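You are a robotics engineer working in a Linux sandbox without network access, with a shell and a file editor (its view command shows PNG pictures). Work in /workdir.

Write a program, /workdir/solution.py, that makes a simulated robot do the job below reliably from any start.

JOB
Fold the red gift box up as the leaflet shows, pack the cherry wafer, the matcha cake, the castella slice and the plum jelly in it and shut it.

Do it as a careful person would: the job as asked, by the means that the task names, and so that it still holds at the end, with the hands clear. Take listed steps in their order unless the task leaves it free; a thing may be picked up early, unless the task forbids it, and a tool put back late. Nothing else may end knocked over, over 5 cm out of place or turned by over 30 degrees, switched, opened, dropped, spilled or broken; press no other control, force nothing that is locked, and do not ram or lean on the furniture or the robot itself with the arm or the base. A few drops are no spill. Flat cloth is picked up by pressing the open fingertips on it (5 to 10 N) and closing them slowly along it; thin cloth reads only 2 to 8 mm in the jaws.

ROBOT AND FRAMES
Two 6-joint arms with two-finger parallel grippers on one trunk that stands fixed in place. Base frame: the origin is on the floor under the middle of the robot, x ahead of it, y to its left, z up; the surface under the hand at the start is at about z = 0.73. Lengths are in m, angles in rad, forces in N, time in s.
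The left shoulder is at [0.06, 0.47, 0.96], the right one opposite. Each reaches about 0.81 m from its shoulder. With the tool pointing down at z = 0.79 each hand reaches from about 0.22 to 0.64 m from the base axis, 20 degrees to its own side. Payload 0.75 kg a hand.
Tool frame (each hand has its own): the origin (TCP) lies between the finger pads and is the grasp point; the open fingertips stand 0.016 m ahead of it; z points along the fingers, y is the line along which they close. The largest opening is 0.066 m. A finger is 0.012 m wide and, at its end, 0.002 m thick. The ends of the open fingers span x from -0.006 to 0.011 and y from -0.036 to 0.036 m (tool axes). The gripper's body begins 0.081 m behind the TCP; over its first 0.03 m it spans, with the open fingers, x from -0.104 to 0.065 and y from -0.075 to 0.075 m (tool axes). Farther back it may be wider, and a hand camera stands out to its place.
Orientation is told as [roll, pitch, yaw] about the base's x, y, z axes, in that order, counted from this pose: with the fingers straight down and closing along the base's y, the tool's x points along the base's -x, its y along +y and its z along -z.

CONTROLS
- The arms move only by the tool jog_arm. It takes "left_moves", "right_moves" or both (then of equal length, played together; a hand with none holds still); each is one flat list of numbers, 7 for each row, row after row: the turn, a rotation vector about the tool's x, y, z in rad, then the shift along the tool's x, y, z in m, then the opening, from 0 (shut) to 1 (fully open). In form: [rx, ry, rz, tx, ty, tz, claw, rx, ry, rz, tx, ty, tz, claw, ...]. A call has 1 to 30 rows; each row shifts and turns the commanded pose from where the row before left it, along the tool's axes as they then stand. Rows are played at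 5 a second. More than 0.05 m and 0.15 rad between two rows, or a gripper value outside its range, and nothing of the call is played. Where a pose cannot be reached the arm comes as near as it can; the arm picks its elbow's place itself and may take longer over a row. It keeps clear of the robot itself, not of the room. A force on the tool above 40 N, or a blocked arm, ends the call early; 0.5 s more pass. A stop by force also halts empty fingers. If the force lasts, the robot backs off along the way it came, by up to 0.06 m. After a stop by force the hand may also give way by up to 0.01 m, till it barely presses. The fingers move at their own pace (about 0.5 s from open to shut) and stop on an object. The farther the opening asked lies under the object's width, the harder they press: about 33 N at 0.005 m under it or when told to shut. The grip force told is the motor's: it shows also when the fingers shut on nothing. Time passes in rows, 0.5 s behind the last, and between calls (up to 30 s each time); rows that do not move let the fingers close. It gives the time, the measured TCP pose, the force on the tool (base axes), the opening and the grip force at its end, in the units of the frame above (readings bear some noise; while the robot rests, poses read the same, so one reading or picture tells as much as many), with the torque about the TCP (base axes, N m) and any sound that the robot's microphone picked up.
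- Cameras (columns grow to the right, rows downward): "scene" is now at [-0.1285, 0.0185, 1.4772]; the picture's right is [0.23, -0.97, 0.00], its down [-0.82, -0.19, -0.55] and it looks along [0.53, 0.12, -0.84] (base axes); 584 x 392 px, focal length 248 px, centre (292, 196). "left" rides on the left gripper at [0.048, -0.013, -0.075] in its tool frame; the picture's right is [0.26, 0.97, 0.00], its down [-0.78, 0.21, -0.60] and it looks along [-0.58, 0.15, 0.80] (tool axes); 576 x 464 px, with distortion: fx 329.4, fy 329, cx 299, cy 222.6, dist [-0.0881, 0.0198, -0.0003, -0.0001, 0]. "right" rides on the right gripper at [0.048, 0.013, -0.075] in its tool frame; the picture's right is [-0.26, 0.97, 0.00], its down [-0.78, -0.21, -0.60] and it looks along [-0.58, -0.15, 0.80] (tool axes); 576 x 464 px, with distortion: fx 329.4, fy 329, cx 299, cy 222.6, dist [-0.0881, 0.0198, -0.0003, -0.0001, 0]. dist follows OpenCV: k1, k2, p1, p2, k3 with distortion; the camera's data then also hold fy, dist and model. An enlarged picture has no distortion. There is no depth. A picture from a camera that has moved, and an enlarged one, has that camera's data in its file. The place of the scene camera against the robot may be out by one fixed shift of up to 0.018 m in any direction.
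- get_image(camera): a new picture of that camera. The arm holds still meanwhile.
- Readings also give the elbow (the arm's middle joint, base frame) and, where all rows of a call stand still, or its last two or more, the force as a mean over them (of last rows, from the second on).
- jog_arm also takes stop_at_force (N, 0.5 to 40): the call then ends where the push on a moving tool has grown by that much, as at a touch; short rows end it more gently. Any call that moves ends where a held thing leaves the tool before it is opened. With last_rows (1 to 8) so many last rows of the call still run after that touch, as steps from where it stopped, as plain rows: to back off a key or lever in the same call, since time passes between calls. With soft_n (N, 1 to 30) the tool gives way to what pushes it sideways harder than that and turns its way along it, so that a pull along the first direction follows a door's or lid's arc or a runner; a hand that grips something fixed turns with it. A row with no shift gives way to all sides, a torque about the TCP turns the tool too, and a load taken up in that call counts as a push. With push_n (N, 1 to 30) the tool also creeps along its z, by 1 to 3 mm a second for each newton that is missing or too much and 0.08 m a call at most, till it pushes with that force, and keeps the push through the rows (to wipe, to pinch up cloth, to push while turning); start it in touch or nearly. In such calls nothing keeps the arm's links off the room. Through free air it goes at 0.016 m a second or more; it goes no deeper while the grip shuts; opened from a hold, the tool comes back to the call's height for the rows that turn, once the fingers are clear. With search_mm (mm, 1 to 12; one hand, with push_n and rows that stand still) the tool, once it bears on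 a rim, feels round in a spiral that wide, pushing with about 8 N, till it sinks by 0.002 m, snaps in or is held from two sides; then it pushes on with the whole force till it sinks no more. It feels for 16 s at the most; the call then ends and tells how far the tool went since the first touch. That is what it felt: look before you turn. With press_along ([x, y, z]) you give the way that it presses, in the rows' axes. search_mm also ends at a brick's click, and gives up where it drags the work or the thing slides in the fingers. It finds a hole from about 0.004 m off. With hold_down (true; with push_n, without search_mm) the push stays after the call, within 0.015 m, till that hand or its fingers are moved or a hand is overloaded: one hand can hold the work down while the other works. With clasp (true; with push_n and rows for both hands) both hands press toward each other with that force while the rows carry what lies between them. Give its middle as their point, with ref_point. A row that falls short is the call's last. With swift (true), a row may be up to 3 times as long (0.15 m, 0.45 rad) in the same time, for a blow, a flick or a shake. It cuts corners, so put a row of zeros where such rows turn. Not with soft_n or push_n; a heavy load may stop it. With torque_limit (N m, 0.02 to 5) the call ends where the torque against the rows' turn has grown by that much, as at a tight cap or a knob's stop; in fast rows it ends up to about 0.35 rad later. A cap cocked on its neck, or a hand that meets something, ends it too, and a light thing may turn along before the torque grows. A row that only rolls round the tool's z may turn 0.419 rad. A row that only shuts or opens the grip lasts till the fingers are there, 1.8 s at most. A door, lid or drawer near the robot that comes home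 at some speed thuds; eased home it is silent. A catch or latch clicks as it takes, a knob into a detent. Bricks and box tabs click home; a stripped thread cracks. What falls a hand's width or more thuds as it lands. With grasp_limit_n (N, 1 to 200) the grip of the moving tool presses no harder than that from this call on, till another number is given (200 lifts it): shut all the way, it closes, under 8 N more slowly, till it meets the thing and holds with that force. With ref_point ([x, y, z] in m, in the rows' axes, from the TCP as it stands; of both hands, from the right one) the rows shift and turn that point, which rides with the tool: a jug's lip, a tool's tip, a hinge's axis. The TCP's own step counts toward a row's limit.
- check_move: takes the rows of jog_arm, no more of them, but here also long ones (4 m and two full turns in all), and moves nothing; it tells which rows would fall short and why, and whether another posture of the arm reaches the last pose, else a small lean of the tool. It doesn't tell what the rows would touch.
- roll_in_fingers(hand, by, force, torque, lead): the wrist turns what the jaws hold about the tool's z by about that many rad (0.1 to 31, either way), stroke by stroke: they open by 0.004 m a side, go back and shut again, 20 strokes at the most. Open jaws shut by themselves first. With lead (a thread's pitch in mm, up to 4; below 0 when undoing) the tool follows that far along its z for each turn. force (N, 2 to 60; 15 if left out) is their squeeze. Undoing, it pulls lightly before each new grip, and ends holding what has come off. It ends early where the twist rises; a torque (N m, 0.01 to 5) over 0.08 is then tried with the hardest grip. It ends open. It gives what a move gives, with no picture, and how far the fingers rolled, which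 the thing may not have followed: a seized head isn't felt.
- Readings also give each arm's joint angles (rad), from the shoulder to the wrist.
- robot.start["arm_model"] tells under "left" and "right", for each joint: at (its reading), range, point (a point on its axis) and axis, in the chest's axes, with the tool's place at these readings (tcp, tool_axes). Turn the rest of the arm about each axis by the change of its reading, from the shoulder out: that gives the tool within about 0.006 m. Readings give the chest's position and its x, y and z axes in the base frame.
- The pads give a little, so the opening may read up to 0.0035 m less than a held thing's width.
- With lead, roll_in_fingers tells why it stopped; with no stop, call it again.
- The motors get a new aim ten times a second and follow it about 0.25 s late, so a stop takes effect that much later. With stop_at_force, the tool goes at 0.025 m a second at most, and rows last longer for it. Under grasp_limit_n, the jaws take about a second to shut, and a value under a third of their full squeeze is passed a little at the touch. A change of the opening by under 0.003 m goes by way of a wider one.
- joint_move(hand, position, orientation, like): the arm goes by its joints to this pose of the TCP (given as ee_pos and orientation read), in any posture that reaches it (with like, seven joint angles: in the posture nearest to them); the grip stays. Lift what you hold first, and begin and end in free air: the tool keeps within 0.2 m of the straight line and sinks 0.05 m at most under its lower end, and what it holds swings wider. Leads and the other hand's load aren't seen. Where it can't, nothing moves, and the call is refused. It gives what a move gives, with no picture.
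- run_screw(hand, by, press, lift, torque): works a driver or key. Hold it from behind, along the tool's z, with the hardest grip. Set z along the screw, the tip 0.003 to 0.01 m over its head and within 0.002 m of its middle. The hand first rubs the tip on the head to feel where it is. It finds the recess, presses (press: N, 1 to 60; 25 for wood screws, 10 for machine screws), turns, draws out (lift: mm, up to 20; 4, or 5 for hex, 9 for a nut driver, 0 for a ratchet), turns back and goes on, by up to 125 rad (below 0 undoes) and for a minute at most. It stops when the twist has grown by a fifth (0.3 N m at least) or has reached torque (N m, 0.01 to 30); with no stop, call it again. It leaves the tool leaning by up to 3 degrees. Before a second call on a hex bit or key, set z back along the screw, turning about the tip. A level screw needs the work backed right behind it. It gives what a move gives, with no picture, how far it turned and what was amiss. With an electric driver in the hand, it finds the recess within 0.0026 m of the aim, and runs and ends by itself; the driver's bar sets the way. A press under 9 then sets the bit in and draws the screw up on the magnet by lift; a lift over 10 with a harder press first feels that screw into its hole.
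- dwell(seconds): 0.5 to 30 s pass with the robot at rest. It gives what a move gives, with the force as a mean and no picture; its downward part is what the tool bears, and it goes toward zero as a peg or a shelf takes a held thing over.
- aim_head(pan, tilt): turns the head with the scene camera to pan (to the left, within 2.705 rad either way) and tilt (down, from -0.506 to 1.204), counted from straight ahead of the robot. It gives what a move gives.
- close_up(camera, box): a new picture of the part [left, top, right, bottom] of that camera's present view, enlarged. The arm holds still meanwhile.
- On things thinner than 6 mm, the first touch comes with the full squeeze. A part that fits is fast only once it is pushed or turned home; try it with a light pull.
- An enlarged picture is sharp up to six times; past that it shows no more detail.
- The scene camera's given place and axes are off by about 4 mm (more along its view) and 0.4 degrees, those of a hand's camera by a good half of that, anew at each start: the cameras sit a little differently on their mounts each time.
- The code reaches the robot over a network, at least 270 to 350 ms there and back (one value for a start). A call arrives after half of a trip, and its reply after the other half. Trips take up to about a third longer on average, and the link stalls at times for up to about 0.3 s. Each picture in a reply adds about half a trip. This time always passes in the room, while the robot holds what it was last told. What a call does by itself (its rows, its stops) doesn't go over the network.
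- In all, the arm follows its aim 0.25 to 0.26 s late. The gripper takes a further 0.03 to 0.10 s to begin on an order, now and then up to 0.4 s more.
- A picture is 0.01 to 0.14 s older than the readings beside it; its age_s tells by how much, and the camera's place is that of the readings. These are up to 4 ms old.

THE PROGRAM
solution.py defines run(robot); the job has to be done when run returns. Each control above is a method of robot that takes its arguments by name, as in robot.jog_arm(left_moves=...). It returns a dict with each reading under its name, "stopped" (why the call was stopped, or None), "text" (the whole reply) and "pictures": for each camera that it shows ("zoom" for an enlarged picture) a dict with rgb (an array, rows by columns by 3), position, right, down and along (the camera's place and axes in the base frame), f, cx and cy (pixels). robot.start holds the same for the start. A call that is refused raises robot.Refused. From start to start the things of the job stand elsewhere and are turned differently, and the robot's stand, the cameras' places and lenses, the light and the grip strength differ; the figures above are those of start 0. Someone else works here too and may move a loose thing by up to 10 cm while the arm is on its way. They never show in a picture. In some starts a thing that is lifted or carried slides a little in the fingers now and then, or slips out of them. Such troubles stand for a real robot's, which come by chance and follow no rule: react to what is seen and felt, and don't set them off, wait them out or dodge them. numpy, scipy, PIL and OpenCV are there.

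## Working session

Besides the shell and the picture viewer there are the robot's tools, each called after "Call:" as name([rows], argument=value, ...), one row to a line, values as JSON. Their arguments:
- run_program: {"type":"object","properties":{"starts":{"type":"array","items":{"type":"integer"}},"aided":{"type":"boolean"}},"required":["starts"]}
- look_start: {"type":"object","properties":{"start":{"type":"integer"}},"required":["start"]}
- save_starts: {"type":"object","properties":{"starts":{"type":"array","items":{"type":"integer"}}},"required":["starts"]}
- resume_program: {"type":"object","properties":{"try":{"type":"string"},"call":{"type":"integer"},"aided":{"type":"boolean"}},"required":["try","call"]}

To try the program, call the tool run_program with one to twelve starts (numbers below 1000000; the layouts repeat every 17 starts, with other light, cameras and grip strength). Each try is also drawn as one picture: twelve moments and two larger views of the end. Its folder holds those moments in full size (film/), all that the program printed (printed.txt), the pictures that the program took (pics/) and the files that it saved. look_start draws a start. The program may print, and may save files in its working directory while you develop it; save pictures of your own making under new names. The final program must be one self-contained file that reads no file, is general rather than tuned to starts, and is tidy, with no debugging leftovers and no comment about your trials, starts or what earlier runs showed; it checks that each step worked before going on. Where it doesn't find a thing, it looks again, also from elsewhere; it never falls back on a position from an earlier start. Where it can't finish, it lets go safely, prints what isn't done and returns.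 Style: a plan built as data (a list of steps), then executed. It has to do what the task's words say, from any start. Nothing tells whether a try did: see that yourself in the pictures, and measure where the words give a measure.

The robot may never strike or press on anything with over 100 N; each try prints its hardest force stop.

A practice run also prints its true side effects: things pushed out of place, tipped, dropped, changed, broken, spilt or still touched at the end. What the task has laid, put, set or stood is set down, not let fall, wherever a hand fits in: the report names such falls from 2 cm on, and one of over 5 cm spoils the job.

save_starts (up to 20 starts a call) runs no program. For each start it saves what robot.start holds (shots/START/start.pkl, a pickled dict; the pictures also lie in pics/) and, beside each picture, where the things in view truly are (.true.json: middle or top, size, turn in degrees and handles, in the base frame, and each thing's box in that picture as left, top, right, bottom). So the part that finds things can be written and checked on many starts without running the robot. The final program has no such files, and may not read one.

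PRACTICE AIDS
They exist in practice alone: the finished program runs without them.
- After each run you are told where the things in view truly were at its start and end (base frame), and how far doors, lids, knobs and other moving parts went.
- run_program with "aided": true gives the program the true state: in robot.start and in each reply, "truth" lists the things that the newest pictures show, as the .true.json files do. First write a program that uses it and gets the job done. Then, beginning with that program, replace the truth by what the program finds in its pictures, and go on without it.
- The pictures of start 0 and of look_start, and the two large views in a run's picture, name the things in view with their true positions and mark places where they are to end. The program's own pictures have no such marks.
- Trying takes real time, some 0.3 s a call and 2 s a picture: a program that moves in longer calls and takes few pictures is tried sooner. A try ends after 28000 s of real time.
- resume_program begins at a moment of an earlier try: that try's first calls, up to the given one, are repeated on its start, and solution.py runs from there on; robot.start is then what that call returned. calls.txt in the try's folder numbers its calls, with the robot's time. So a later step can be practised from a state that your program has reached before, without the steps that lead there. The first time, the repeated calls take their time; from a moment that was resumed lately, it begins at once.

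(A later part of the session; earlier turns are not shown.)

```bash
cd /workdir; cat src/j_steps.py
```

```text
from i_work import *  # DEV
# ----------------------------------------------------------------- folding

SPRING = 0.585              # a crease comes back to this share of the farthest that it was bent
HOLD = 5.0                  # seconds for which a crease is held bent
ROLLED = {"front wall": 90.0, "wall top": 86.0, "inner wall": 94.0, "near front ear": 90.0, "far front ear": 90.0}
# Tucking the flap in: the lid's angle, the flap's, and the push on the flap (N).
TUCK = ((68, 65, 1.5), (68, 78, 2.5), (68, 92, 3.0), (68, 104, 3.5), (74, 104, 3.5), (80, 104, 3.5))


class Folder(Handler):
    """The steps that fold the box."""

    def wait(self, seconds):
        self.hands.take(self.robot.dwell(seconds=seconds))

    def expect(self, angles):
        self.box = self.box.bent(angles)

    def tipper(self, name, pivot, angle, spots=(50,)):
        """The move that pinches a standing side and tips the box about a line across it."""
        def build(box, wall, spot, along, lean):
            grip = Crease(box, wall, name, spot, along, lean).holding(box.angles[wall])
            return [grip, box.tipped(grip, pivot, angle)]

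        walls = [wall for wall in ("near side", "far side") if self.box.angles[wall] > 35]
        return Move(name, build, walls, spots, BOTH, LEANS)

    def lifter(self, name, panel, spots, top):
        """The move that takes a panel whose edge is held off the table and bends it up."""
        def build(box, *option):
            crease = Crease(box, panel, name, *option)
            return crease.slip_under() + crease.scoop() + crease.bend(SCOOP, top)

        return Move(name, build, spots, BOTH, (-40, -20, 0, 20, 40))

    def scoop_up(self, panel, tipper, lifter):
        """One hand tips the box, the other takes the panel that this lifts off the table."""
        self.seize(tipper)
        crease = Crease(self.box, panel, lifter.hand, *lifter.option)
        level, tipped = tipper.path(self.box)
        self.approach(lifter.hand, lifter.path(self.box))
        self.hands.move({tipper.hand: tipped})
        self.st('tipped', tipper.hand)  # DEV
        self.hands.move({lifter.hand: crease.slip_under()})
        self.hands.move({tipper.hand: level})
        self.hands.move({lifter.hand: crease.scoop()})
        self.st('scoop', lifter.hand)  # DEV
        if not self.holds(lifter.hand):
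            raise Trouble("the %s hand did not get under the %s" % (lifter.hand, panel))
        return crease

    def heave(self):
        """One hand holds the near side down while the other swings the blank up, so that the side keeps a bend."""
        front, lid, top = self.box.front_hand, self.box.lid_hand, 52

        def build(box, *option):
            return Crease(box, "far side", front, *option).heave(top)

        lifter = self.lifter(lid, "near side", (-40, 0, 40), 70)
        teams = [(Move(front, build, [spot], BOTH), Move(lid, pressing, [-116], [spot + 15], (8, 22), (-90, -120)),
                  lifter) for spot in (-50, -25, 0)]
        swing, hold, _ = self.stage(*teams)
        path = swing.path(self.box)
        self.press(hold, 15)
        self.approach(front, path)
        still = self.hands[lid].way
        self.hands.move({front: path, lid: [still] * 4 + [still.but(force=still.force - path[6].force / 2)]})
        self.wait(HOLD)
        self.st('heaved', front)  # DEV
        free = path[8].but(force=np.zeros(3))
        self.hands.move({front: path[:7:-1] + [free, free.but(0.015 * self.box.basis[:, 0])],
                         lid: [self.hands[lid].way] * 5 + [still]})
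        self.st('down', front)  # DEV
        self.hands.move({lid: still.but(0.015 * UP, force=np.zeros(3), speed=0.02)})
        self.rest(front)
        self.expect({"near side": 21.0})

    def stand_up(self, crease, top):
        """Bend a pinched panel to this angle and let it go where it will rest."""
        self.hands.move({crease.hand: crease.bend(SCOOP, top)})
        self.wait(HOLD)
        self.hands.move({crease.hand: crease.bend(top, SPRING * top)})
        self.let_go(crease.hand)
        self.expect({crease.name: SPRING * top})
        self.st('free', crease.hand)  # DEV

    def crease_hard(self, panel, top, teams):
        """One hand pins the card while the other lays a standing panel over to this angle and holds it there.

        For each hand, teams gives the spots along the crease for it, and the points for the other hand."""
        def build(box, *option):
            return Crease(box, panel, *option).flatten(box.angles[panel], top)

        move, hold = self.stage(*((Move(hand, build, [hand], spots, BOTH, LEANS), self.holder(OTHER[hand], us, vs))
                                  for hand, (spots, us, vs) in teams.items()))
        self.press(hold, 12)
        path = move.path(self.box)
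        self.approach(move.hand, path)
        self.hands.move({move.hand: path})
        crease, arm = Crease(self.box, panel, *move.option), self.hands[move.hand]
        for _ in range(6):
            self.wait(1.5)
            short = top - crease.angle_under(*arm.tip(arm.way.at))
            self.st('short %.1f' % short, move.hand)  # DEV
            if short < 2:
                break
            self.hands.move({move.hand: arm.way.but(force=arm.way.force - min(0.25 * short, 2.5) * UP)})
        self.wait(HOLD - 1.5)
        self.st('over', move.hand)  # DEV
        back = [way.but(force=np.zeros(3)) for way in build(self.box.bent({panel: SPRING * top}), *move.option)[::-1]]
        self.hands.move({move.hand: back})
        self.expect({panel: SPRING * top})
        self.st('free', move.hand)  # DEV

    def crease_side(self, panel):
        away = -np.sign(PANELS[panel][1][0])
        self.crease_hard(panel, 155, {self.box.front_hand: ((-50, -25), (50 * away,), (45, 70)),
                                      self.box.lid_hand: ((25, 50), (50 * away,), (-45, -70))})
        self.expect({panel.replace("side", ear): -32.0 for ear in ("front ear", "back ear")})

    def fold_near_side(self):
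        lifter, hold = self.stage((self.lifter(self.box.lid_hand, "near side", (0, 40), 70),
                                   self.holder(self.box.front_hand, (60, 116), (-10, 20))))
        crease = Crease(self.box, "near side", lifter.hand, *lifter.option)
        self.press(hold, 10)
        self.approach(lifter.hand, lifter.path(self.box))
        set_at = self.box.angles["near side"]
        self.hands.move({lifter.hand: crease.slip_under(set_at, 7, 5.5) + crease.lift(set_at)})
        self.st('scoop', lifter.hand)  # DEV
        if not self.holds(lifter.hand):
            raise Trouble("the %s hand did not get under the near side" % lifter.hand)
        self.rest(hold.hand)
        self.stand_up(crease, 110)

    def fold_far_side(self):
        tipper = self.tipper(self.box.lid_hand, 134, 7)
        lifter = self.lifter(self.box.front_hand, "far side", (-55, -30), 90)
        self.stage((tipper, lifter))
        crease = self.scoop_up("far side", tipper, lifter)
        self.let_go(tipper.hand)
        self.rest(tipper.hand)
        self.stand_up(crease, 110)

    def fold_ear(self, panel):
        front = "front" in panel
        hand, other = (self.box.front_hand, self.box.lid_hand)[::1 if front else -1]
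        top = 147

        def build(box, facing):
            return ear_ways(box, panel, facing, box.angles[panel], top)

        fold = Move(hand, build, BOTH)
        hold = self.holder(other, (0,), (170 if front else -160,))
        self.stage((fold, hold))
        self.press(hold, 10)
        self.seize(fold)
        path = fold.path(self.box)
        self.hands.move({hand: path})
        self.wait(HOLD)
        self.st('fold', hand)  # DEV
        self.hands.move({hand: ear_ways(self.box, panel, *fold.option, top, SPRING * top)})
        self.let_go(hand)
        self.expect({panel: SPRING * top})
        self.st('free', hand)  # DEV

    def raise_front(self):
        tipper = self.tipper(self.box.lid_hand, 82, 5)
        lifter = self.lifter(self.box.front_hand, "front wall", (-40, 0, 40), 92)
        self.stage((tipper, lifter))
        crease = self.scoop_up("front wall", tipper, lifter)
        self.hands.move({lifter.hand: crease.bend(SCOOP, 92)})
        self.wait(HOLD)
        self.st('front', lifter.hand)  # DEV
        self.hands.move({lifter.hand: crease.bend(92, 60)})
        self.let_go(lifter.hand)
        self.let_go(tipper.hand)
        self.expect({"front wall": SPRING * 90})

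    def roll_front(self):
        """One hand rolls the inner wall over the ears; the other pins the floor, then presses the tabs home."""
        front, lid = self.box.front_hand, self.box.lid_hand
        bent = self.box.angles["wall top"] + self.box.angles["inner wall"] > 45

        def build(box, *option):
            return Crease(box, "front wall", front, *option).roll(bent)

        move, top = self.stage(*((Move(front, build, [25 * side], BOTH, LEANS),
                                  Move(lid, topping, [-65 * side], (10, 25, 40), (0, 15, 30), BOTH)) for side in BOTH))
        crease, path = Crease(self.box, "front wall", front, *move.option), move.path(self.box)
        hold = self.holder(lid, (0,), (50, 70))
        self.choose([Move(front, lambda box: path), hold])
        self.press(hold, 12)
        self.approach(front, path)
        self.hands.heard = ""
        self.hands.move({front: path})
        self.expect({"wall top": 45.0, "inner wall": 60.0})
        self.wait(2.0)
        self.st('rolled', front)  # DEV
        self.hands.move({front: crease.work_down()})
        for _ in range(4):
            self.hands.move({front: crease.squeeze()})
            self.st('squeezed', front)  # DEV
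            if self.hands[front].width < 10.5 * MM:
                break
        else:
            raise Trouble("the inner wall did not close on the front wall")
        self.press(top, 12)
        for grip, force in ((6, 15), (3, 18), (2, 22)):
            self.hands.move({lid: self.hands[lid].way.but(force=-force * UP)})
            self.hands.move({front: [self.hands[front].way] * 5}, grasp_limit_n=grip)
            self.st('pressed', front, lid)  # DEV
            if "click" in self.hands.heard:
                break
        self.hands.move({front: [crease.way(4, 12, crease.upright(90), 16)] * 3})
        self.wait(2.0)
        self.st('opened', front, lid)  # DEV
        self.rest(lid)
        self.let_go(front)
        self.rest(*HANDS)
        sight = Sight(self.close_up(self.box.rim(), 14))
        self.box = min((sight.fit(box, list(ROLLED)) for box in (self.box, self.box.bent(ROLLED))), key=sight.cost)
        if self.box.angles["front wall"] > 78:
            self.expect(ROLLED)
            self.locked = tuple(ROLLED)

    def fold_lid_panel(self, panel):
        """The box is tipped onto its front edge, so that a wing or the flap can be taken and stood up."""
        tipper = self.tipper(self.box.front_hand, -82, -5, (0, 40))
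        lifter = self.lifter(self.box.lid_hand, panel, (-20, 0, 20), 100)
        self.stage((tipper, lifter))
        crease = self.scoop_up(panel, tipper, lifter)
        self.let_go(tipper.hand)
        self.rest(tipper.hand)
        self.stand_up(crease, 95 if panel == "flap" else 110)

    def crease_wing(self, panel):
        u = PANELS[panel][1][0]
        self.crease_hard(panel, 165, {self.box.lid_hand: ((0, 20), (-0.5 * u, 0), (145,))})

    def raise_lid(self):
        """One hand holds the box by a side, the other gets under the lid's end and carries it up."""
        front, lid = self.box.front_hand, self.box.lid_hand

        def build(box, *option):
            return Crease(box, "back wall", lid, *option).raise_lid()

        tipper, lifter = self.stage((self.tipper(front, -82, -5, (-30,)),
                                     Move(lid, build, (-30, 0, 30), BOTH, (-20, 0, 20))))
        self.seize(tipper)
        level, tipped = tipper.path(self.box)
        path = lifter.path(self.box)
        self.approach(lid, path)
        self.hands.move({front: tipped})
        self.hands.move({lid: path[:3]})
        self.hands.move({front: level.but(force=-6 * UP)})
        self.hands.move({lid: path[3:]})
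        self.wait(2.0)
        self.st('held', front, lid)  # DEV
        self.hands.move({lid: path[-2:6:-1]})
        self.leave(lid)
        self.let_go(front)
        self.expect({"back wall": 53.0, "lid": 4.0})

    def shut_lid(self):
        """One hand pushes the lid over; the other first backs the box, then folds the flap in."""
        front, lid, angles = self.box.front_hand, self.box.lid_hand, self.box.angles

        def pushing(box, *option):
            crease = Crease(box, "back wall", lid, 0, *option)
            return crease.shut_lid(angles["back wall"], angles["lid"]) + [crease.astride(a) for a in (70, 80, 90)]

        def tucking(box, *option):
            crease, flap = Crease(box, "back wall", front, 0, *option), angles["flap"]
            return [crease.way(168, 24, crease.upright(135)), crease.on_flap(50, flap, 12).but(speed=0.15),
                    crease.on_flap(56, flap), crease.on_flap(62, flap), crease.on_flap(68, flap, 0, 0.5)] + [
                        crease.on_flap(a, max(b, flap), 0, load) for a, b, load in TUCK]

        push, tuck = self.stage((Move(lid, pushing, BOTH, (-20, 0, 20)), Move(front, tucking, BOTH, (-20, 0, 20))))
        crease = Crease(self.box, "back wall", lid, 0, *push.option)
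        path, (stop, *folds) = push.path(self.box), tuck.path(self.box)
        self.approach(front, [stop.backed(), stop, *folds])
        self.hands.move({front: [stop.backed(), stop]})
        self.approach(lid, path)
        self.hands.move({lid: path[:-3]})
        self.expect({"back wall": 55.0, "lid": 35.0})
        self.st('astride', lid)  # DEV
        out = stop.but(crease.basis @ vec(40, 0, 30) * MM)
        self.hands.move({front: [out, out.but(0.1 * UP, speed=0.15), *folds[:4]]})
        self.st('flap', lid, front)  # DEV
        for (angle, _, _), way in zip(TUCK, folds[4:]):
            self.hands.move({lid: crease.astride(angle - 4), front: way})
            self.st('tuck', lid, front)  # DEV
        self.hands.move({lid: crease.astride(80, 3)})
        self.hands.move({front: folds[-1].but(crease.basis @ vec(25, 0, 12) * MM, force=np.zeros(3))})
        self.st('off', lid, front)  # DEV
        for angle, load in ((85, 4), (90, 6), (90, 10)):
            self.hands.move({lid: crease.astride(angle, load)})
        self.rest(front)
        self.st('down', lid)  # DEV
        self.hands.move({lid: crease.astride(90, 0).but(0.02 * UP, speed=0.02)})
        self.expect({"back wall": 90.0, "lid": 90.0, "flap": 88.0})
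```

```bash
cd /workdir; cat src/k_pack.py src/l_run.py; cat lg.sh sm.sh; cat /tmp/off.py
```

```text
from j_steps import *  # DEV
# ----------------------------------------------------------------- packing

GRIP = 12                   # N with which a sweet is held
PAD = 6 * MM                # the fingers end this high over the foot of a sweet that they hold
MARGIN = 10 * MM            # by which a carried sweet clears what it passes
SEEN = 0.42                 # score from which a sweet counts as seen
PUTS = ((0, 180), (0, -20, 20))     # the hand's turn and its lean (degrees) as it puts a sweet down


def sweet_way(name, foot, yaw, lean):
    """The open jaws across the width of a sweet that stands at this point."""
    across = vec(np.cos(yaw), np.sin(yaw), 0)
    along = np.cross(UP, across)
    rot = axes(along * sind(lean) - UP * cosd(lean), across)
    return Way(foot + PAD * UP + 6 * MM * sind(lean) * along, rot, min(SWEETS[name].width * MM + 0.018, JAW))


def slot(box, name):
    """Where a sweet's foot is to be in the box."""
    sweet = SWEETS[name]
    return box.point(sweet.u, 64 - sweet.length / 2 if sweet.hand == box.lid_hand else sweet.length / 2 - 59, 3)


def putting(box, name, spin, lean):
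    return sweet_way(name, slot(box, name), box.side * box.place[2] + np.radians(spin), lean)


class Packer(Folder):
    """The steps that put the sweets into the box."""

    nudges = 0

    def look_closely(self, name, point):
        return spot_sweet(self.close_up(point + vec((0.06, 0.06, 0.02), (-0.06, -0.06, 0))), name, point)

    def find_sweet(self, name):
        """The scene camera looks for a sweet; failing that, each hand's camera, from its rest and over the table."""
        guesses = sweet_guesses(self.picture("scene"), name, self.room.outline)
        find = best_find(self.look_closely(name, guess) for guess in guesses)
        for hand, y in product(HANDS, (0.43, 0.15)):
            if find.score > SEEN:
                return find
            self.hands.swing(hand, [self.rest_way(hand).but(p=vec(0.32, SIDE[hand] * y, 0.96))])
            view = self.picture(hand)
            find = best_find(spot_sweet(view, name, guess) for guess in sweet_guesses(view, name, self.room.outline))
            self.rest(hand)
        if find.score > SEEN:
            return find
        raise Trouble("the %s is not to be seen" % name)

    def packed(self, name):
        """Whether a sweet is seen lying at its place in the box."""
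        find = self.look_closely(name, slot(self.box, name))
        print('  packed?', name, round(find.score, 2), np.round(self.box.basis.T @ (find.foot - slot(self.box, name)) * 1e3))  # DEV
        return find.score > 0.55 and np.linalg.norm(find.foot - slot(self.box, name)) < 0.014

    def clearance(self, points):
        """How far points on the table are from the card that stands up."""
        rim = self.box.rim(16)
        return cdist(np.array(points)[:, :2], rim[rim[:, 2] > TABLE + 0.015, :2]).min(1)

    def carriage(self, name, find, take, put, lean):
        """The path that takes a sweet from where it stands to its place in the box, no higher than it must."""
        pick, place = sweet_way(name, find.foot, find.yaw + np.radians(take), lean), putting(self.box, name, put, lean)
        ways, rim = [pick.towards(place, s) for s in np.linspace(0, 1, 15)], self.box.rim(16)
        near = cdist([way.p[:2] for way in ways], rim[:, :2]) < 0.045 + np.linalg.norm(place.p - pick.p) / 14
        tops = np.maximum.accumulate(np.where(near, rim[:, 2], FOOT + TALL).max(1))
        return [pick.but(0.07 * UP), pick] + [
            way.but(p=vec(*way.p[:2], top + MARGIN + PAD), gap=0.0) for way, top in zip(ways, tops)] + [
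                place.but(0.015 * UP, gap=0.0, speed=0.1), place.but(gap=0.0, speed=0.03)]

    def pack(self, name):
        sweet, find = SWEETS[name], self.find_sweet(name)
        hand, step = HANDS[int(find.foot[1] < 0)], 90 if sweet.width == sweet.length else 180
        arm = self.hands[hand]

        def cost(option):
            path = self.carriage(name, find, *option)
            spin = np.linalg.norm(turn_of(path[0].rot @ path[-1].rot.T))
            fingers = [path[1].p + side * path[1].gap / 2 * path[1].rot[:, 1] for side in BOTH]
            return (arm.postures(*poses(path))[1].min() + abs(option[2]) / 60 + excess(spin, 0.5, 3.0)
                    + excess(self.clearance(fingers).min(), 0.025, 0.012))

        self.stage((Move(hand, lambda box, *option: [putting(box, name, *option)], *PUTS),))
        option = min(product(range(0, 360, step), *PUTS), key=cost)
        path = self.carriage(name, find, *option)
        self.approach(hand, path)
        for _ in range(3):
            self.hands.move({hand: path[0]})
            near = spot_sweet(self.picture(hand), name, find.foot)
            print('  sweet', name, option, round(cost(option), 1), round(find.score, 2), round(near.score, 2), np.round((near.foot - find.foot) * 1e3), round(np.degrees(wrap(near.yaw - find.yaw, np.radians(step)))))  # DEV
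            if near.score < SEEN:
                raise Trouble("the %s is not where it was" % name)
            shift = np.linalg.norm(near.foot - find.foot)
            find = near._replace(yaw=find.yaw + wrap(near.yaw - find.yaw, np.radians(step)))
            path = self.carriage(name, find, *option)
            if shift < 0.008:
                break
        try:
            if self.grasp(hand, path[1], sweet.width * MM):
                for leg in (path[2:-2], path[-2:]):
                    self.hands.move({hand: leg}, carrying=True)
                    self.st('leg', hand)  # DEV
                    if abs(arm.width - sweet.width * MM) > 5 * MM:
                        raise Trouble("the %s slipped in the %s hand" % (name, hand))
                return
        finally:
            self.set_down(hand, path[1], path[-1])
        self.nudge(hand, path[1])
        raise Trouble("the %s lay so that the jaws could not take it" % name)

    def sink(self, hand, goal):
        """Lower a hand to a waypoint in short steps, stopping where something bars its way; tells if it got there."""
        arm = self.hands[hand]
        for height in (0.045, 0.032, 0.02, 0.01, 0.0):
            self.hands.move({hand: goal.but(height * UP, speed=0.06)})
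            if arm.tip()[0][2] > arm.way.p[2] + 5 * MM:
                return False
        return True

    def grasp(self, hand, pick, width):
        """Take a sweet; tells whether the jaws hold it across its width."""
        arm = self.hands[hand]
        self.hands.move({hand: pick.but(0.07 * UP)})
        if not self.sink(hand, pick.but(2 * MM * UP)):
            return False
        self.hands.move({hand: [arm.way.but(gap=0.0)] * 3}, grasp_limit_n=GRIP)
        self.st('grip', hand)  # DEV
        return abs(arm.width - width) < 5 * MM

    def nudge(self, hand, pick):
        """The fingertips come down on a sweet that is tilted or hemmed in, and draw it towards free room."""
        self.nudges += 1
        ways = [0.035 * side * unit(pick.rot[:, axis] * (1, 1, 0)) for axis in (1, 0) for side in BOTH]
        room = np.minimum(self.clearance([pick.p + shift for shift in ways]), 0.06)
        shift = ways[np.argmax(room + 0.01 * (np.arange(4) == self.nudges % 4))]
        top = pick.but((TALL - PAD - 8 * MM) * UP, gap=0.012)
        self.hands.move({hand: top.but(0.06 * UP)})
        self.sink(hand, top)
        way = self.hands[hand].way
        self.hands.move({hand: way.but(shift, speed=0.04)})
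        self.st('nudged', hand)  # DEV

    def set_down(self, hand, *places):
        """Open the jaws; what they still hold high up is first taken to the nearest of some places."""
        arm = self.hands[hand]
        goal = min(places, key=lambda way: np.linalg.norm(way.p - arm.way.p)).but(gap=0.0, speed=0.05)
        if arm.way.gap < 0.01 and arm.width > 0.015 and arm.way.p[2] > goal.p[2] + 0.015:
            self.hands.move({hand: [goal.but(p=vec(*goal.p[:2], arm.way.p[2])), goal]})
        free = arm.way.but(gap=min(max(arm.width, 0.02) + 0.01, JAW))
        self.hands.move({hand: [free] * 4 + [free.but(p=vec(*free.p[:2], CLEAR - 0.03), speed=0.1)]}, grasp_limit_n=200)
from k_pack import *  # DEV
# ---------------------------------------------------------------- the plan

# A step: its words, its action with its arguments, the creases that it moves, and the test that it has worked.
# A step without a test checks itself as it goes.
Step = namedtuple("Step", "words action arguments creases test")
TRIES = 6


def folding(words, action, crease, least, *arguments):
    """A step that leaves a crease resting at some least angle."""
    return Step(words, action, arguments, (crease,), lambda job: job.box.angles[crease] >= least)


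def creasing(side):
    """Laying a side over bends its ears back too."""
    ears = tuple(side.replace("side", ear) for ear in ("front ear", "back ear"))
    return folding("crease the " + side, Packer.crease_side, side, 86, side)._replace(creases=(side, *ears))


def packing(name):
    return Step("pack the " + name, Packer.pack, (name,), (), lambda job: job.packed(name))


def lid_test(wall, total):
    return lambda job: (job.box.angles["back wall"] >= wall
                        and job.box.angles["back wall"] + job.box.angles["lid"] >= total)


PLAN = [
    folding("loosen the near side", Packer.heave, "near side", 13),
    folding("stand the near side up", Packer.fold_near_side, "near side", 45),
    folding("stand the far side up", Packer.fold_far_side, "far side", 45),
    creasing("near side"),
    creasing("far side"),
    *(folding("fold the %s in" % ear, Packer.fold_ear, ear, 72, ear)
      for ear in ("near front ear", "far front ear", "near back ear", "far back ear")),
    folding("stand the front wall up", Packer.raise_front, "front wall", 40),
    Step("roll the inner wall over", Packer.roll_front, (), (), lambda job: bool(job.locked)),
    *(step for wing in ("near wing", "far wing") for step in (
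        folding("stand the %s up" % wing, Packer.fold_lid_panel, wing, 45, wing),
        folding("crease the " + wing, Packer.crease_wing, wing, 92, wing))),
    folding("stand the flap up", Packer.fold_lid_panel, "flap", 40, "flap"),
    *map(packing, SWEETS),
    Step("raise the back wall", Packer.raise_lid, (), ("back wall", "lid"), lid_test(25, 35)),
    Step("shut the lid", Packer.shut_lid, (), ("back wall", "lid"), lid_test(80, 173)),
]


class Job(Packer):
    """Carries the plan out, looking after each step whether it has worked."""

    def begin(self):
        x, y, yaw = self.calibrate()
        side = 1 if np.cos(yaw) > 0 else -1
        self.box = Box(side, (x, side * y, side * wrap(yaw, np.pi)))

    def attempt(self, step):
        """Do a step once; gives what went wrong, if anything did."""
        trouble = None
        try:
            step.action(self, *step.arguments)
            self.rest(*HANDS)
        except (Trouble, self.robot.Refused) as error:
            trouble = str(error)
            self.retreat()
        if self.box:
            self.locate(step.creases)
        if step.test:
            return None if step.test(self) else trouble or "the pictures don't show it done"
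        return trouble

    def perform(self, step):
        for _ in range(TRIES):
            self.st('== ' + step.words)  # DEV
            trouble = self.attempt(step)
            if not trouble:
                return
            print("Could not yet %s: %s." % (step.words, trouble))
        raise Trouble(trouble)


def run(robot):
    job, plan = Job(robot), [Step("find the box", Job.begin, (), (), None)] + PLAN
    for k, step in enumerate(plan):
        try:
            job.perform(step)
        except (Trouble, robot.Refused) as trouble:
            job.retreat()
            print("Stopped: %s. Not done: %s." % (trouble, "; ".join(rest.words for rest in plan[k:])))
            return
    print("The box is folded, packed and shut.")
#!/bin/bash
# lg.sh RUNDIRGLOB [from] [to] [width]: compact log
d=$(ls -d /workdir/runs/$1* | tail -1); sed 's/np\.int64//g;s/np\.float64//g;s/box \[[^]]*\] -*[0-9]* tilt 0;*//;s/front wall/fw/g;s/wall top/wt/g;s/inner wall \([0-9-]\)/iw \1/g;s/front ear \([0-9-]\)/fe \1/g;s/back ear \([0-9-]\)/be \1/g;s/lid wing/wing/g;s/  */ /g' $d/log.txt | sed -n "${2:-1},${3:-\$}p" | cut -c1-${4:-150}
#!/bin/bash
# summary of runs: sm.sh first_run_number [last]
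for d in /workdir/runs/*; do n=$(basename $d); k=$((10#${n%%_*})); if [ $k -ge $1 ] && [ $k -le ${2:-999} ]; then
echo "--- $n: $(grep -c '^==' $d/log.txt) steps, last: $(grep '^==' $d/log.txt | tail -1 | cut -c1-50)"; grep -nE '^(Could|GAVE|END|FAULT|Trace|Stopped|The box|[A-Za-z]*Error)' $d/log.txt | cut -c1-${3:-150}; fi; done
import sys,re;sys.path.insert(0,'/workdir')
from exp import *
class Fake:
    Refused=KeyError
    def __init__(s): s.start=pickle.load(open('/workdir/shots/0/start.pkl','rb'));s.n=0
def load(a):
    d,n=a.split('/');p=glob.glob('/workdir/runs/%s'%d)[0]
    ns=sorted(int(q.split('/n')[-1][:-4]) for q in glob.glob(p+'/n*.pkl'));n=min(ns,key=lambda k:abs(k-int(n)))
    D=pickle.load(open(p+'/n%d.pkl'%n,'rb'));s=Dev.__new__(Dev);s.robot=Fake();s.hands=Hands(s.robot)
    for h in HANDS: vars(s.hands[h]).update(D[0][h])
    s.scene_error,s.box,s.off,s.room,s.locked,s.misfit=D[1:7];return s
```

```bash
cd /workdir; n=$(grep -n '== pack the cherry' runs/079_start28/log.txt | head -1 | cut -d: -f1); ./lg.sh 079_start28 $n 999 170 | head -70; for s in 19 20 21 22 25 30 31; do echo "--- $s"; a=$(grep -n '== roll' runs/079_start$s/log.txt | head -1 | cut -d: -f1); ./lg.sh 079_start$s $a $((a+16)) 200 | grep -E '^(squeezed|pressed|opened|LOC|Could|rolled)' ; done
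```

```text
== pack the cherry wafer 1236 #425 lid flap 52.2; wt 90; Lwing 97.8; iw 89.1 
 staged 0.0 [(0, 0)]
 sweet cherry wafer (90, 180, 0) 0.0 0.92 0.95 [-2. -3. 0.] 3
grip 1257 #439 l lag [-2.2 0.4 1.2] w51.5 lid flap 52.2; wt 90; iw 89.1 
leg 1261 #440 l lag [-3.9 -0.6 1.5] w51.5 wt 90; iw 89.1; back wall 1.9 
leg 1264 #441 l lag [-4.1 -0.8 2.8] w51.5 iw 89.1; wt 90; back wall 1.9 
LOC [369. -58. 6.] mis 0.001 err [0.2 0.3 0. ] 
 packed? cherry wafer 0.84 [-3. -3. 1.]
== pack the matcha cake 1273 #446 lid flap 52.2; wt 90; Lwing 97.8; iw 89.1 
 staged 0.0 [(180, -20)]
 sweet matcha cake (180, 180, -20) 0.3 0.75 0.77 [-2. 4. 0.] -6
grip 1296 #459 r lag [-1.4 -0.7 -2.8] w39.6 lid flap 52.2; Lwing 97.8; wt 90 
leg 1303 #460 r lag [-1.6 -0.9 -0.8] w39.6 back wall 2; wt 90; iw 89.1 
leg 1306 #461 r lag [-1.7 -2.5 -0.4] w39.6 back wall 2; iw 89.1; wt 90 
LOC [368. -58. 6.] mis 0.003 err [-0.2 0.2 0. ] 
 packed? matcha cake 0.7 [0. 1. 1.]
== pack the castella slice 1314 #466 lid flap 52.2; wt 90; Lwing 97.8; iw 89.1 
 staged 0.0 [(0, 0)]
 sweet castella slice (0, 0, 0) 0.1 0.91 0.96 [-1. -3. 0.] -1
grip 1335 #481 l lag [-2.3 -0.8 1.4] w36.5 lid flap 52.2; wt 90; iw 89.1 
leg 1339 #482 l lag [-2.4 -0.5 1.7] w36.5 wt 90; iw 89.1; back wall 2; Lwing 97.8 
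leg 1341 #483 l lag [-3.3 -1. 2.1] w36.5 iw 89.1; wt 90; back wall 2; Lwing 97.8 
LOC [368. -59. 6.] mis 0.004 err [-0.6 -0.1 0. ] 
 packed? castella slice 0.6 [ 13. -37. 1.]
Could not yet pack the castella slice: the pictures don't show it done.
== pack the castella slice 1350 #488 wt 90; Lwing 97.8; iw 89.1 
 staged 0.0 [(0, 0)]
 sweet castella slice (0, 180, 0) 1.9 0.6 0.74 [-20. 3. 0.] 65
 sweet castella slice (0, 180, 0) 1.8 0.74 0.76 [-6. 1. 0.] 10
nudged 1377 #505 l lag [-0.7 1.4 6.3] w11.8 wt 90.1; iw 89 
LOC [372. -59. 6.] mis 0.004 err [-0.4 0. 0.1] 
 packed? castella slice 0.28 [ 21. -18. 1.]
Could not yet pack the castella slice: the castella slice lay so that the jaws could not take it.
== pack the castella slice 1386 #511 wt 90.1; iw 89 
LOC [372. -59. 6.] mis 0.004 err [-0.3 -0. 0.1] 
 packed? castella slice 0.28 [ 21. -18. 1.]
Could not yet pack the castella slice: the castella slice is not to be seen.
== pack the castella slice 1409 #527 wt 90.1; Lwing 97.8; iw 89 
LOC [372. -59. 6.] mis 0.004 err [-0.3 -0. 0.1] 
 packed? castella slice 0.28 [ 21. -18. 1.]
Could not yet pack the castella slice: the castella slice is not to be seen.
== pack the castella slice 1432 #543 wt 90.1; Lwing 97.8; iw 89 
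LOC [372. -59. 6.] mis 0.004 err [-0.3 -0. 0.1] 
 packed? castella slice 0.28 [ 21. -18. 1.]
Could not yet pack the castella slice: the castella slice is not to be seen.
== pack the castella slice 1456 #559 wt 90.1; Lwing 97.8; iw 89 
LOC [372. -59. 6.] mis 0.004 err [-0.3 -0. 0.1] 
 packed? castella slice 0.28 [ 21. -18. 1.]
Could not yet pack the castella slice: the castella slice is not to be seen.
GAVE UP pack the castella slice the castella slice is not to be seen
rss 211488
--- 19
LOC [356. 3. -24.] mis 0.001 err [-1.8 0.5 -0. ] iw 8-9 flap 0-5
rolled 859 #292 r lag [1.3 0.5 7.5] w25.5 wt 98.2; iw 33.5; Rfe 90; fw 90.5; Lbe 78.7; Rside 90.2; Lfe 90; Lside 90 
squeezed 867 #296 r lag [ 4.9 2. 14. ] w10.4 Rfe 90; iw 106.3; fw 90.5; wt 68.8; Lbe 78.7; Lfe 90; Rside 90.2; Lside 90 
pressed 882 #301 r lag [ 4.9 3.8 13.4] w8.4 l lag [-4.2 -2.1 2.1] w0.0 Rfe 90; iw 108.7; fw 90.5; wt 71.4; Lfe 90; Lside 90; Rside 90.2; Rbe 86; Lbe 78.7 
pressed 885 #303 r lag [ 4.9 4.1 13.4] w8.5 l lag [-5.9 -2.8 1.7] w0.0 Rfe 90; iw 108.3; fw 90.5; wt 71.9; Lfe 90; Lside 90; Rside 90.2; Rbe 86; Lbe 78.7 
pressed 888 #305 r lag [ 4.8 4.3 13.4] w8.5 l lag [-6.5 -2.6 1.8] w0.0 Rfe 90; iw 108.1; fw 90.5; wt 72.1; Lfe 90; Lside 90; Rside 90.2; Rbe 86; Lbe 78.7 
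opened 892 #307 r lag [ 3.8 5.1 10.6] w15.7 l lag [-7.2 -1.4 -0.3] w0.0 Rfe 90; iw 100.8; fw 90.5; wt 78.1; Lfe 90; Lside 90; Rside 90.2; Rbe 86; Lbe 78.7 
LOC [366. 6. -25.] mis 0.000 err [-0.8 0.2 0.2] wt 79+7 iw 100-6 ns 90+0 nbe 79+0
--- 20
LOC [381. -60. 0.] mis 0.001 err [-0.9 0.3 0.1] 
rolled 862 #295 r lag [2.6 0.2 5.5] w24.3 wt 96.5; Rfe 89.8; iw 40.4; fw 89.4; Rbe 85.7; Rside 90.1; Lfe 90; Lside 90.1 
squeezed 868 #297 r lag [3.4 3.1 6.1] w15.1 Rfe 89.6; iw 92.1; fw 88.8; wt 77; Rbe 85.7; Rside 90.1; Lfe 89.6; Lside 90.1 
squeezed 872 #298 r lag [ 1.3 -0. -2. ] w8.4 Rfe 89.6; fw 89.7; iw 103.8; wt 76.5; Rbe 85.7; Lfe 89.6; Rside 90; Lside 90.1 
pressed 884 #303 r lag [ 1.6 0.5 -2.3] w8.9 l lag [-2. 4.2 -1.6] w0.0 Rfe 89.9; fw 90.4; iw 96.7; wt 83.9; Lfe 89.9; Lside 90.1; Rside 90; Rbe 85.7 heard: click, click 
opened 889 #305 r lag [1.3 2. 1.6] w15.6 l lag [-2.1 4.6 -3.1] w0.0 Rfe 90; iw 85.3; fw 90.5; wt 93.8; Lfe 90; Lside 90.1; Rside 90; Rbe 85.7 
LOC [382. -60. 1.] mis 0.001 err [-0.4 -0.2 -0.1] wt 94-8 iw 85+9 ns 90-1
LOC [419. -61. -15.] mis 0.001 err [-0.7 -0.3 0.1] wt 94-8 iw 85+9
--- 21
LOC [402. -19. -34.] mis 0.001 err [-1.1 0.2 0.1] 
rolled 1066 #351 r lag [ 0.5 1.5 10.9] w24.9 wt 97.4; Rfe 92.2; iw 29.1; fw 90.6; Lbe 77.6; Lfe 92.1; Lside 90.3 
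squeezed 1074 #354 r lag [ 3.7 3.6 16.6] w8.4 wt 78; iw 102.4; fw 89.8; Lbe 77.6; Lfe 89.6; Lside 90.3 
pressed 1085 #359 r lag [ 3.2 5.8 15.9] w8.9 l lag [-3. 0.4 -1.6] w0.3 Rfe 90; wt 82.7; iw 97.8; fw 90.5; Lfe 90; Lside 90.3; Lbe 77.6 heard: click, click 
opened 1090 #361 r lag [ 3.4 5.9 11.4] w17.0 l lag [-3.4 0.4 -1.6] w0.3 Rfe 90; iw 96.1; fw 90.5; wt 83; Lfe 90; Lside 90.3; Lbe 77.6 
LOC [406. -15. -33.] mis 0.000 err [-0.4 0.2 0.3] ns 90-0 nbe 78-1
LOC [413. -21. -34.] mis 0.000 err [-0.6 -0.4 0.1] *nw 61+0
--- 22
LOC [400. -19. 5.] mis 0.001 err [0.1 0.7 0.2] wt 2-9 iw 2+9
rolled 814 #282 r lag [ 4.2 0.5 11.8] w26.7 wt 73.5; iw 48.1; Rfe 93.7; fw 90.3; Rbe 85.8; Lfe 93.7; Lside 87.5 
squeezed 821 #284 r lag [ 4.9 -1. 8.6] w9.9 Rfe 89.6; iw 107.2; fw 89.7; wt 70; Rbe 85.8; Lfe 89.6; Rside 89.4; Lside 90.1 
pressed 838 #290 r lag [ 5.4 -0. 7.4] w8.5 l lag [-1.7 4.2 -1.1] w0.0 Rfe 89.6; iw 99.6; fw 89.7; wt 80.9; Lfe 89.6; Lside 89.7; Rbe 85.8 heard: click, click 
opened 842 #292 r lag [2.9 3. 6.1] w15.8 l lag [-2. 4.2 -2. ] w0.0 iw 92.1; fw 89.4; Rfe 89.6; wt 87.1; Lfe 89.6; Lside 89.7; Rbe 85.8 
LOC [398. -18. 7.] mis 0.001 err [-0.7 0.2 -0.2] ns 90-1
LOC [459. -21. -5.] mis 0.001 err [-0.1 0.1 -0.1] 
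--- 25
LOC [ 379. -121. -25.] mis 0.001 err [-0.8 -0.2 0.3] wt 1-9 iw 4+5 bw 1+5 lid -1-6 fbe 83-0
rolled 866 #301 l lag [ 4.1 1.2 11.9] w21.9 Lfe 91.3; wt 40.3; iw 99.7; fw 90.5; Rfe 92; Rside 85.3 
squeezed 873 #304 l lag [4.7 2.9 8.4] w8.2 Lfe 90; iw 119.9; fw 90.5; wt 59.5; Lside 87.8; Rfe 90; Rside 87.7 
pressed 885 #309 l lag [4.5 3.6 8.3] w8.5 r lag [-1.9 5.2 -0.2] w0.2 Lfe 90; iw 118.7; fw 90.5; wt 60.8; Rfe 90; Rside 88; Lside 88 
pressed 888 #311 l lag [4.5 3.9 7.9] w9.2 r lag [-2.2 5.8 -0.6] w0.2 Lfe 90; iw 114.5; fw 90.5; wt 65.3; Rfe 90; Rside 88.2; Lside 88.2 
pressed 891 #313 l lag [4.4 4.2 7.2] w9.3 r lag [-2.7 7.9 -2.1] w0.2 Lfe 90; iw 106.7; fw 90.5; Rfe 90; wt 73.5; Rside 88.5; Lside 88.5 
opened 896 #315 l lag [3.9 5.1 7.8] w15.4 r lag [-2.8 8.5 -3. ] w0.2 Lfe 90; iw 99.3; fw 90.5; wt 79.7; Rfe 90; Rside 88.8; Lside 88.8 heard: click, click 
LOC [ 381. -118. -23.] mis 0.002 err [-0.4 0.2 0.2] wt 80+6 iw 99-5 bw 0+5 lid -1-6 ns 89+0
--- 30
LOC [377. -61. -1.] mis 0.001 err [-1. 0.3 -0. ] iw 8-9 lid -1-5
rolled 867 #296 l lag [2. 0.4 8. ] w24.3 wt 88.8; iw 45.8; Lfe 91.2; fw 90.3; Rfe 92.6; Rside 89.1 
squeezed 874 #298 l lag [ 2.5 -0.4 5. ] w8.2 Lfe 89.6; iw 102.7; fw 89.9; wt 77.7; Rfe 89.6; Lside 90; Rside 90 
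pressed 886 #303 l lag [2.6 0.3 3.8] w9.3 r lag [-2.8 4.9 -3.6] w0.0 Lfe 89.8; fw 90.4; iw 92.5; wt 88.1; Rfe 89.8; Rside 90.3; Lside 90 heard: click, click 
opened 890 #305 l lag [1.4 0.7 2.2] w16.2 r lag [-2.9 5.3 -4.2] w0.0 Lfe 90; fw 90.5; iw 86.7; wt 92.4; Rfe 90; Rside 90.3; Lside 90 
LOC [377. -62. 0.] mis 0.001 err [-1.5 -0.1 -0. ] wt 93-7 iw 86+8 bw 1+5 lid -1-6 ns 90+1
LOC [418. -60. -15.] mis 0.001 err [-1.3 0.1 -0. ] wt 93-7 iw 86+8 bw 1+4 lid -1-4
--- 31
LOC [357. -61. -15.] mis 0.000 err [-0.8 0.2 -0.1] iw 9-5
rolled 937 #309 r lag [4.4 1.7 8.4] w24.8 Rfe 90.1; wt 94.8; iw 39.4; fw 88.5; Lbe 89.9; Rside 89.8; Lside 91.7; Lfe 89.6 
squeezed 943 #311 r lag [1.9 1.9 3.4] w7.8 Rfe 89.6; fw 89.9; iw 109.7; wt 70.5; Lbe 90.7; Lfe 89.6; Rside 90; Lside 91.9 
pressed 956 #316 r lag [2.1 2. 1.5] w8.7 l lag [-1.5 6.2 -3.2] w0.1 Rfe 89.8; fw 90.3; iw 95.2; Lfe 89.8; wt 85.4; Lside 91.6; Rside 90 heard: click, click 
opened 961 #318 r lag [1.8 1.2 0.2] w15.9 l lag [-1.3 6.8 -4.1] w0.1 Rfe 90; fw 90.5; iw 87.3; Lfe 90; wt 91.8; Lside 91.6; Rside 90 
LOC [356. -60. -12.] mis 0.001 err [-0.2 0.6 0.1] wt 92-6 iw 87+7 ns 92-0
LOC [400. -59. -20.] mis 0.001 err [0.5 0.1 0. ] wt 92-6 iw 87+7
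```

View /workdir/runs/079_start30/pics/565_right.png

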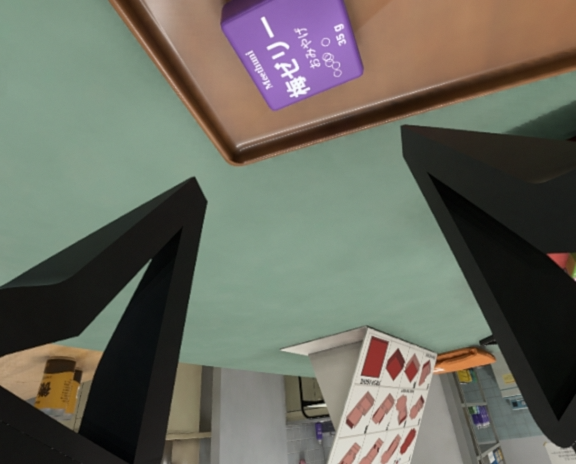

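```bash
cd /workdir; n=$(grep -n '== pack the plum' runs/079_start30/log.txt | head -1 | cut -d: -f1); ./lg.sh 079_start30 $n $((n+16)) 170; grep -h '  sweet' runs/079*/log.txt; ls runs/079_start30/pics | sed -n '/^56/p;/^57/p' | grep png; sed -n 520,545p runs/079_start30/calls.txt | cut -c1-200
```

```text
== pack the plum jelly 1402 #507 wt 92.5; iw 86.7 
 place 5.1 -> 0.1 [ 0.36 -0.06 5. ]
 slide ('far side', -40, -1, -15, 'left') 0.0
LOC [360. -60. 4.] mis 0.002 err [-0.2 0.1 0.1] wt 92-6 iw 87+7
 staged 0.0 [(0, 20)]
 sweet plum jelly (90, 180, -20) 0.4 0.66 0.77 [-6. 2. 0.] 10
grip 1453 #529 r lag [-0.2 -1.6 0.1] w0.0 wt 92.4 
nudged 1465 #537 r lag [ 0.1 -2.3 1.6] w11.9 wt 92.4 
LOC [359. -60. 4.] mis 0.002 err [-0.7 0.1 0. ] wt 92-6 iw 87+7
 packed? plum jelly 0.0 [-42. 48. 1.]
Could not yet pack the plum jelly: the plum jelly lay so that the jaws could not take it.
== pack the plum jelly 1473 #543 wt 92.4; iw 86.8 
 staged 0.0 [(0, 20)]
 sweet plum jelly (0, 0, 20) 0.4 0.67 0.91 [-5. 2. 0.] 8
grip 1495 #556 r lag [ 1.2 -2.7 0.4] w45.5 wt 92.4 
leg 1499 #557 r lag [-2.2 -0.6 0.6] w45.5 wt 92.4; iw 86.8 
leg 1501 #558 r lag [-0.5 -3.1 2.5] w45.5 iw 86.8; wt 92.4 
  sweet cherry wafer (270, 0, 0) 0.0 0.88 0.87 [-3. -2.  0.] 0
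  sweet matcha cake (0, 180, 0) 0.2 0.71 0.91 [-3.  2.  0.] 12
  sweet castella slice (0, 180, 20) 0.3 0.91 0.96 [-3. -2.  0.] 1
  sweet plum jelly (0, 0, 0) 0.3 0.75 0.89 [-3.  1.  0.] -8
  sweet cherry wafer (180, 180, 0) 0.2 0.81 0.96 [-3. -2.  0.] -3
  sweet matcha cake (180, 180, 0) 0.1 0.74 0.93 [-4.  1.  0.] 4
  sweet castella slice (0, 180, 20) 0.5 0.66 0.97 [-2. -1.  0.] -4
  sweet plum jelly (0, 0, 0) 0.1 0.69 0.89 [-2.  2.  0.] 14
  sweet cherry wafer (90, 180, 20) 0.3 0.87 0.9 [-1. -1.  0.] 1
  sweet matcha cake (0, 180, 0) 0.0 0.67 0.91 [-5.  3.  0.] 12
  sweet castella slice (0, 180, 20) 0.4 0.87 0.96 [-1. -2.  0.] 3
  sweet plum jelly (0, 0, 0) 0.0 0.66 0.87 [-4.  3.  0.] -18
  sweet cherry wafer (270, 0, 0) 0.0 0.78 0.89 [-2. -2.  0.] 6
  sweet matcha cake (0, 0, 0) 0.0 0.67 0.91 [-5.  2.  0.] -8
  sweet castella slice (0, 180, 20) 0.7 0.82 0.96 [-2. -1.  0.] -3
  sweet plum jelly (0, 0, 20) 0.4 0.66 0.93 [-5.  3.  0.] -6
  sweet cherry wafer (270, 0, 0) 0.0 0.84 0.82 [-2. -2.  0.] 6
  sweet matcha cake (0, 180, 0) 0.0 0.68 0.91 [-1.  0.  0.] -1
  sweet castella slice (180, 180, 0) 0.6 0.87 0.95 [-2. -1.  0.] -2
  sweet plum jelly (90, 180, 0) 0.0 0.69 0.88 [-4.  3.  0.] 5
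  sweet cherry wafer (90, 180, 0) 0.2 0.91 0.97 [-2. -1.  0.] -2
  sweet cherry wafer (90, 180, 0) 0.1 0.9 0.95 [-3. -3.  0.] 1
  sweet matcha cake (0, 0, 20) 0.6 0.72 0.9 [-4.  2.  0.] 5
  sweet castella slice (0, 180, 0) 0.0 0.9 0.96 [-2. -2.  0.] -4
  sweet plum jelly (270, 0, 20) 0.7 0.68 0.9 [-2.  1.  0.] 9
  sweet cherry wafer (90, 180, 0) 0.0 0.88 0.95 [-2. -1.  0.] 3
  sweet matcha cake (0, 0, 0) 0.1 0.69 0.91 [-5.  2.  0.] -14
  sweet castella slice (0, 180, 0) 0.0 0.92 0.96 [-1.  0.  0.] 2
  sweet plum jelly (90, 180, 0) 0.1 0.7 0.88 [-1.  2.  0.] 11
  sweet plum jelly (270, 0, 0) 0.1 0.72 0.93 [-5.  3.  0.] 12
  sweet cherry wafer (90, 180, 0) 0.0 0.92 0.95 [-2. -3.  0.] 3
  sweet matcha cake (180, 180, -20) 0.3 0.75 0.77 [-2.  4.  0.] -6
  sweet castella slice (0, 0, 0) 0.1 0.91 0.96 [-1. -3.  0.] -1
  sweet castella slice (0, 180, 0) 1.9 0.6 0.74 [-20.   3.   0.] 65
  sweet castella slice (0, 180, 0) 1.8 0.74 0.76 [-6.  1.  0.] 10
  sweet cherry wafer (0, 0, 0) 0.0 0.89 0.91 [-1. -2.  0.] 3
  sweet matcha cake (0, 0, 20) 0.7 0.74 0.93 [-4.  2.  0.] 6
  sweet castella slice (0, 180, 0) 0.0 0.92 0.94 [ 0. -1.  0.] 1
  sweet plum jelly (90, 180, -20) 0.4 0.66 0.77 [-6.  2.  0.] 10
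  sweet plum jelly (0, 0, 20) 0.4 0.67 0.91 [-5.  2.  0.] 8
  sweet cherry wafer (0, 0, 0) 0.1 0.9 0.91 [-2. -2.  0.] 3
  sweet matcha cake (0, 0, 0) 0.0 0.7 0.9 [-2.  1.  0.] -8
  sweet castella slice (0, 180, 20) 0.4 0.9 0.96 [-2. -2.  0.] 0
  sweet plum jelly (0, 0, 0) 0.0 0.68 0.83 [-2.  2.  0.] -5
560_scene.png
561_zoom.png
563_zoom.png
565_right.png
520 1437.7 s close_up
521 1439.1 s jog_arm
522 1439.5 s get_image
523 1441.3 s jog_arm
524 1442.5 s jog_arm
525 1443.8 s jog_arm
526 1444.9 s jog_arm
527 1446.0 s jog_arm
528 1447.0 s jog_arm
529 1452.6 s jog_arm
530 1455.8 s jog_arm
531 1456.9 s jog_arm
532 1458.2 s jog_arm
533 1459.5 s jog_arm
534 1460.5 s jog_arm
535 1461.6 s jog_arm
536 1462.9 s jog_arm
537 1464.7 s jog_arm
538 1466.4 s jog_arm
539 1468.3 s jog_arm
540 1473.2 s jog_arm
541 1473.5 s get_image
542 1474.1 s close_up
543 1477.0 s close_up
544 1478.0 s get_image
545 1478.5 s close_up
```

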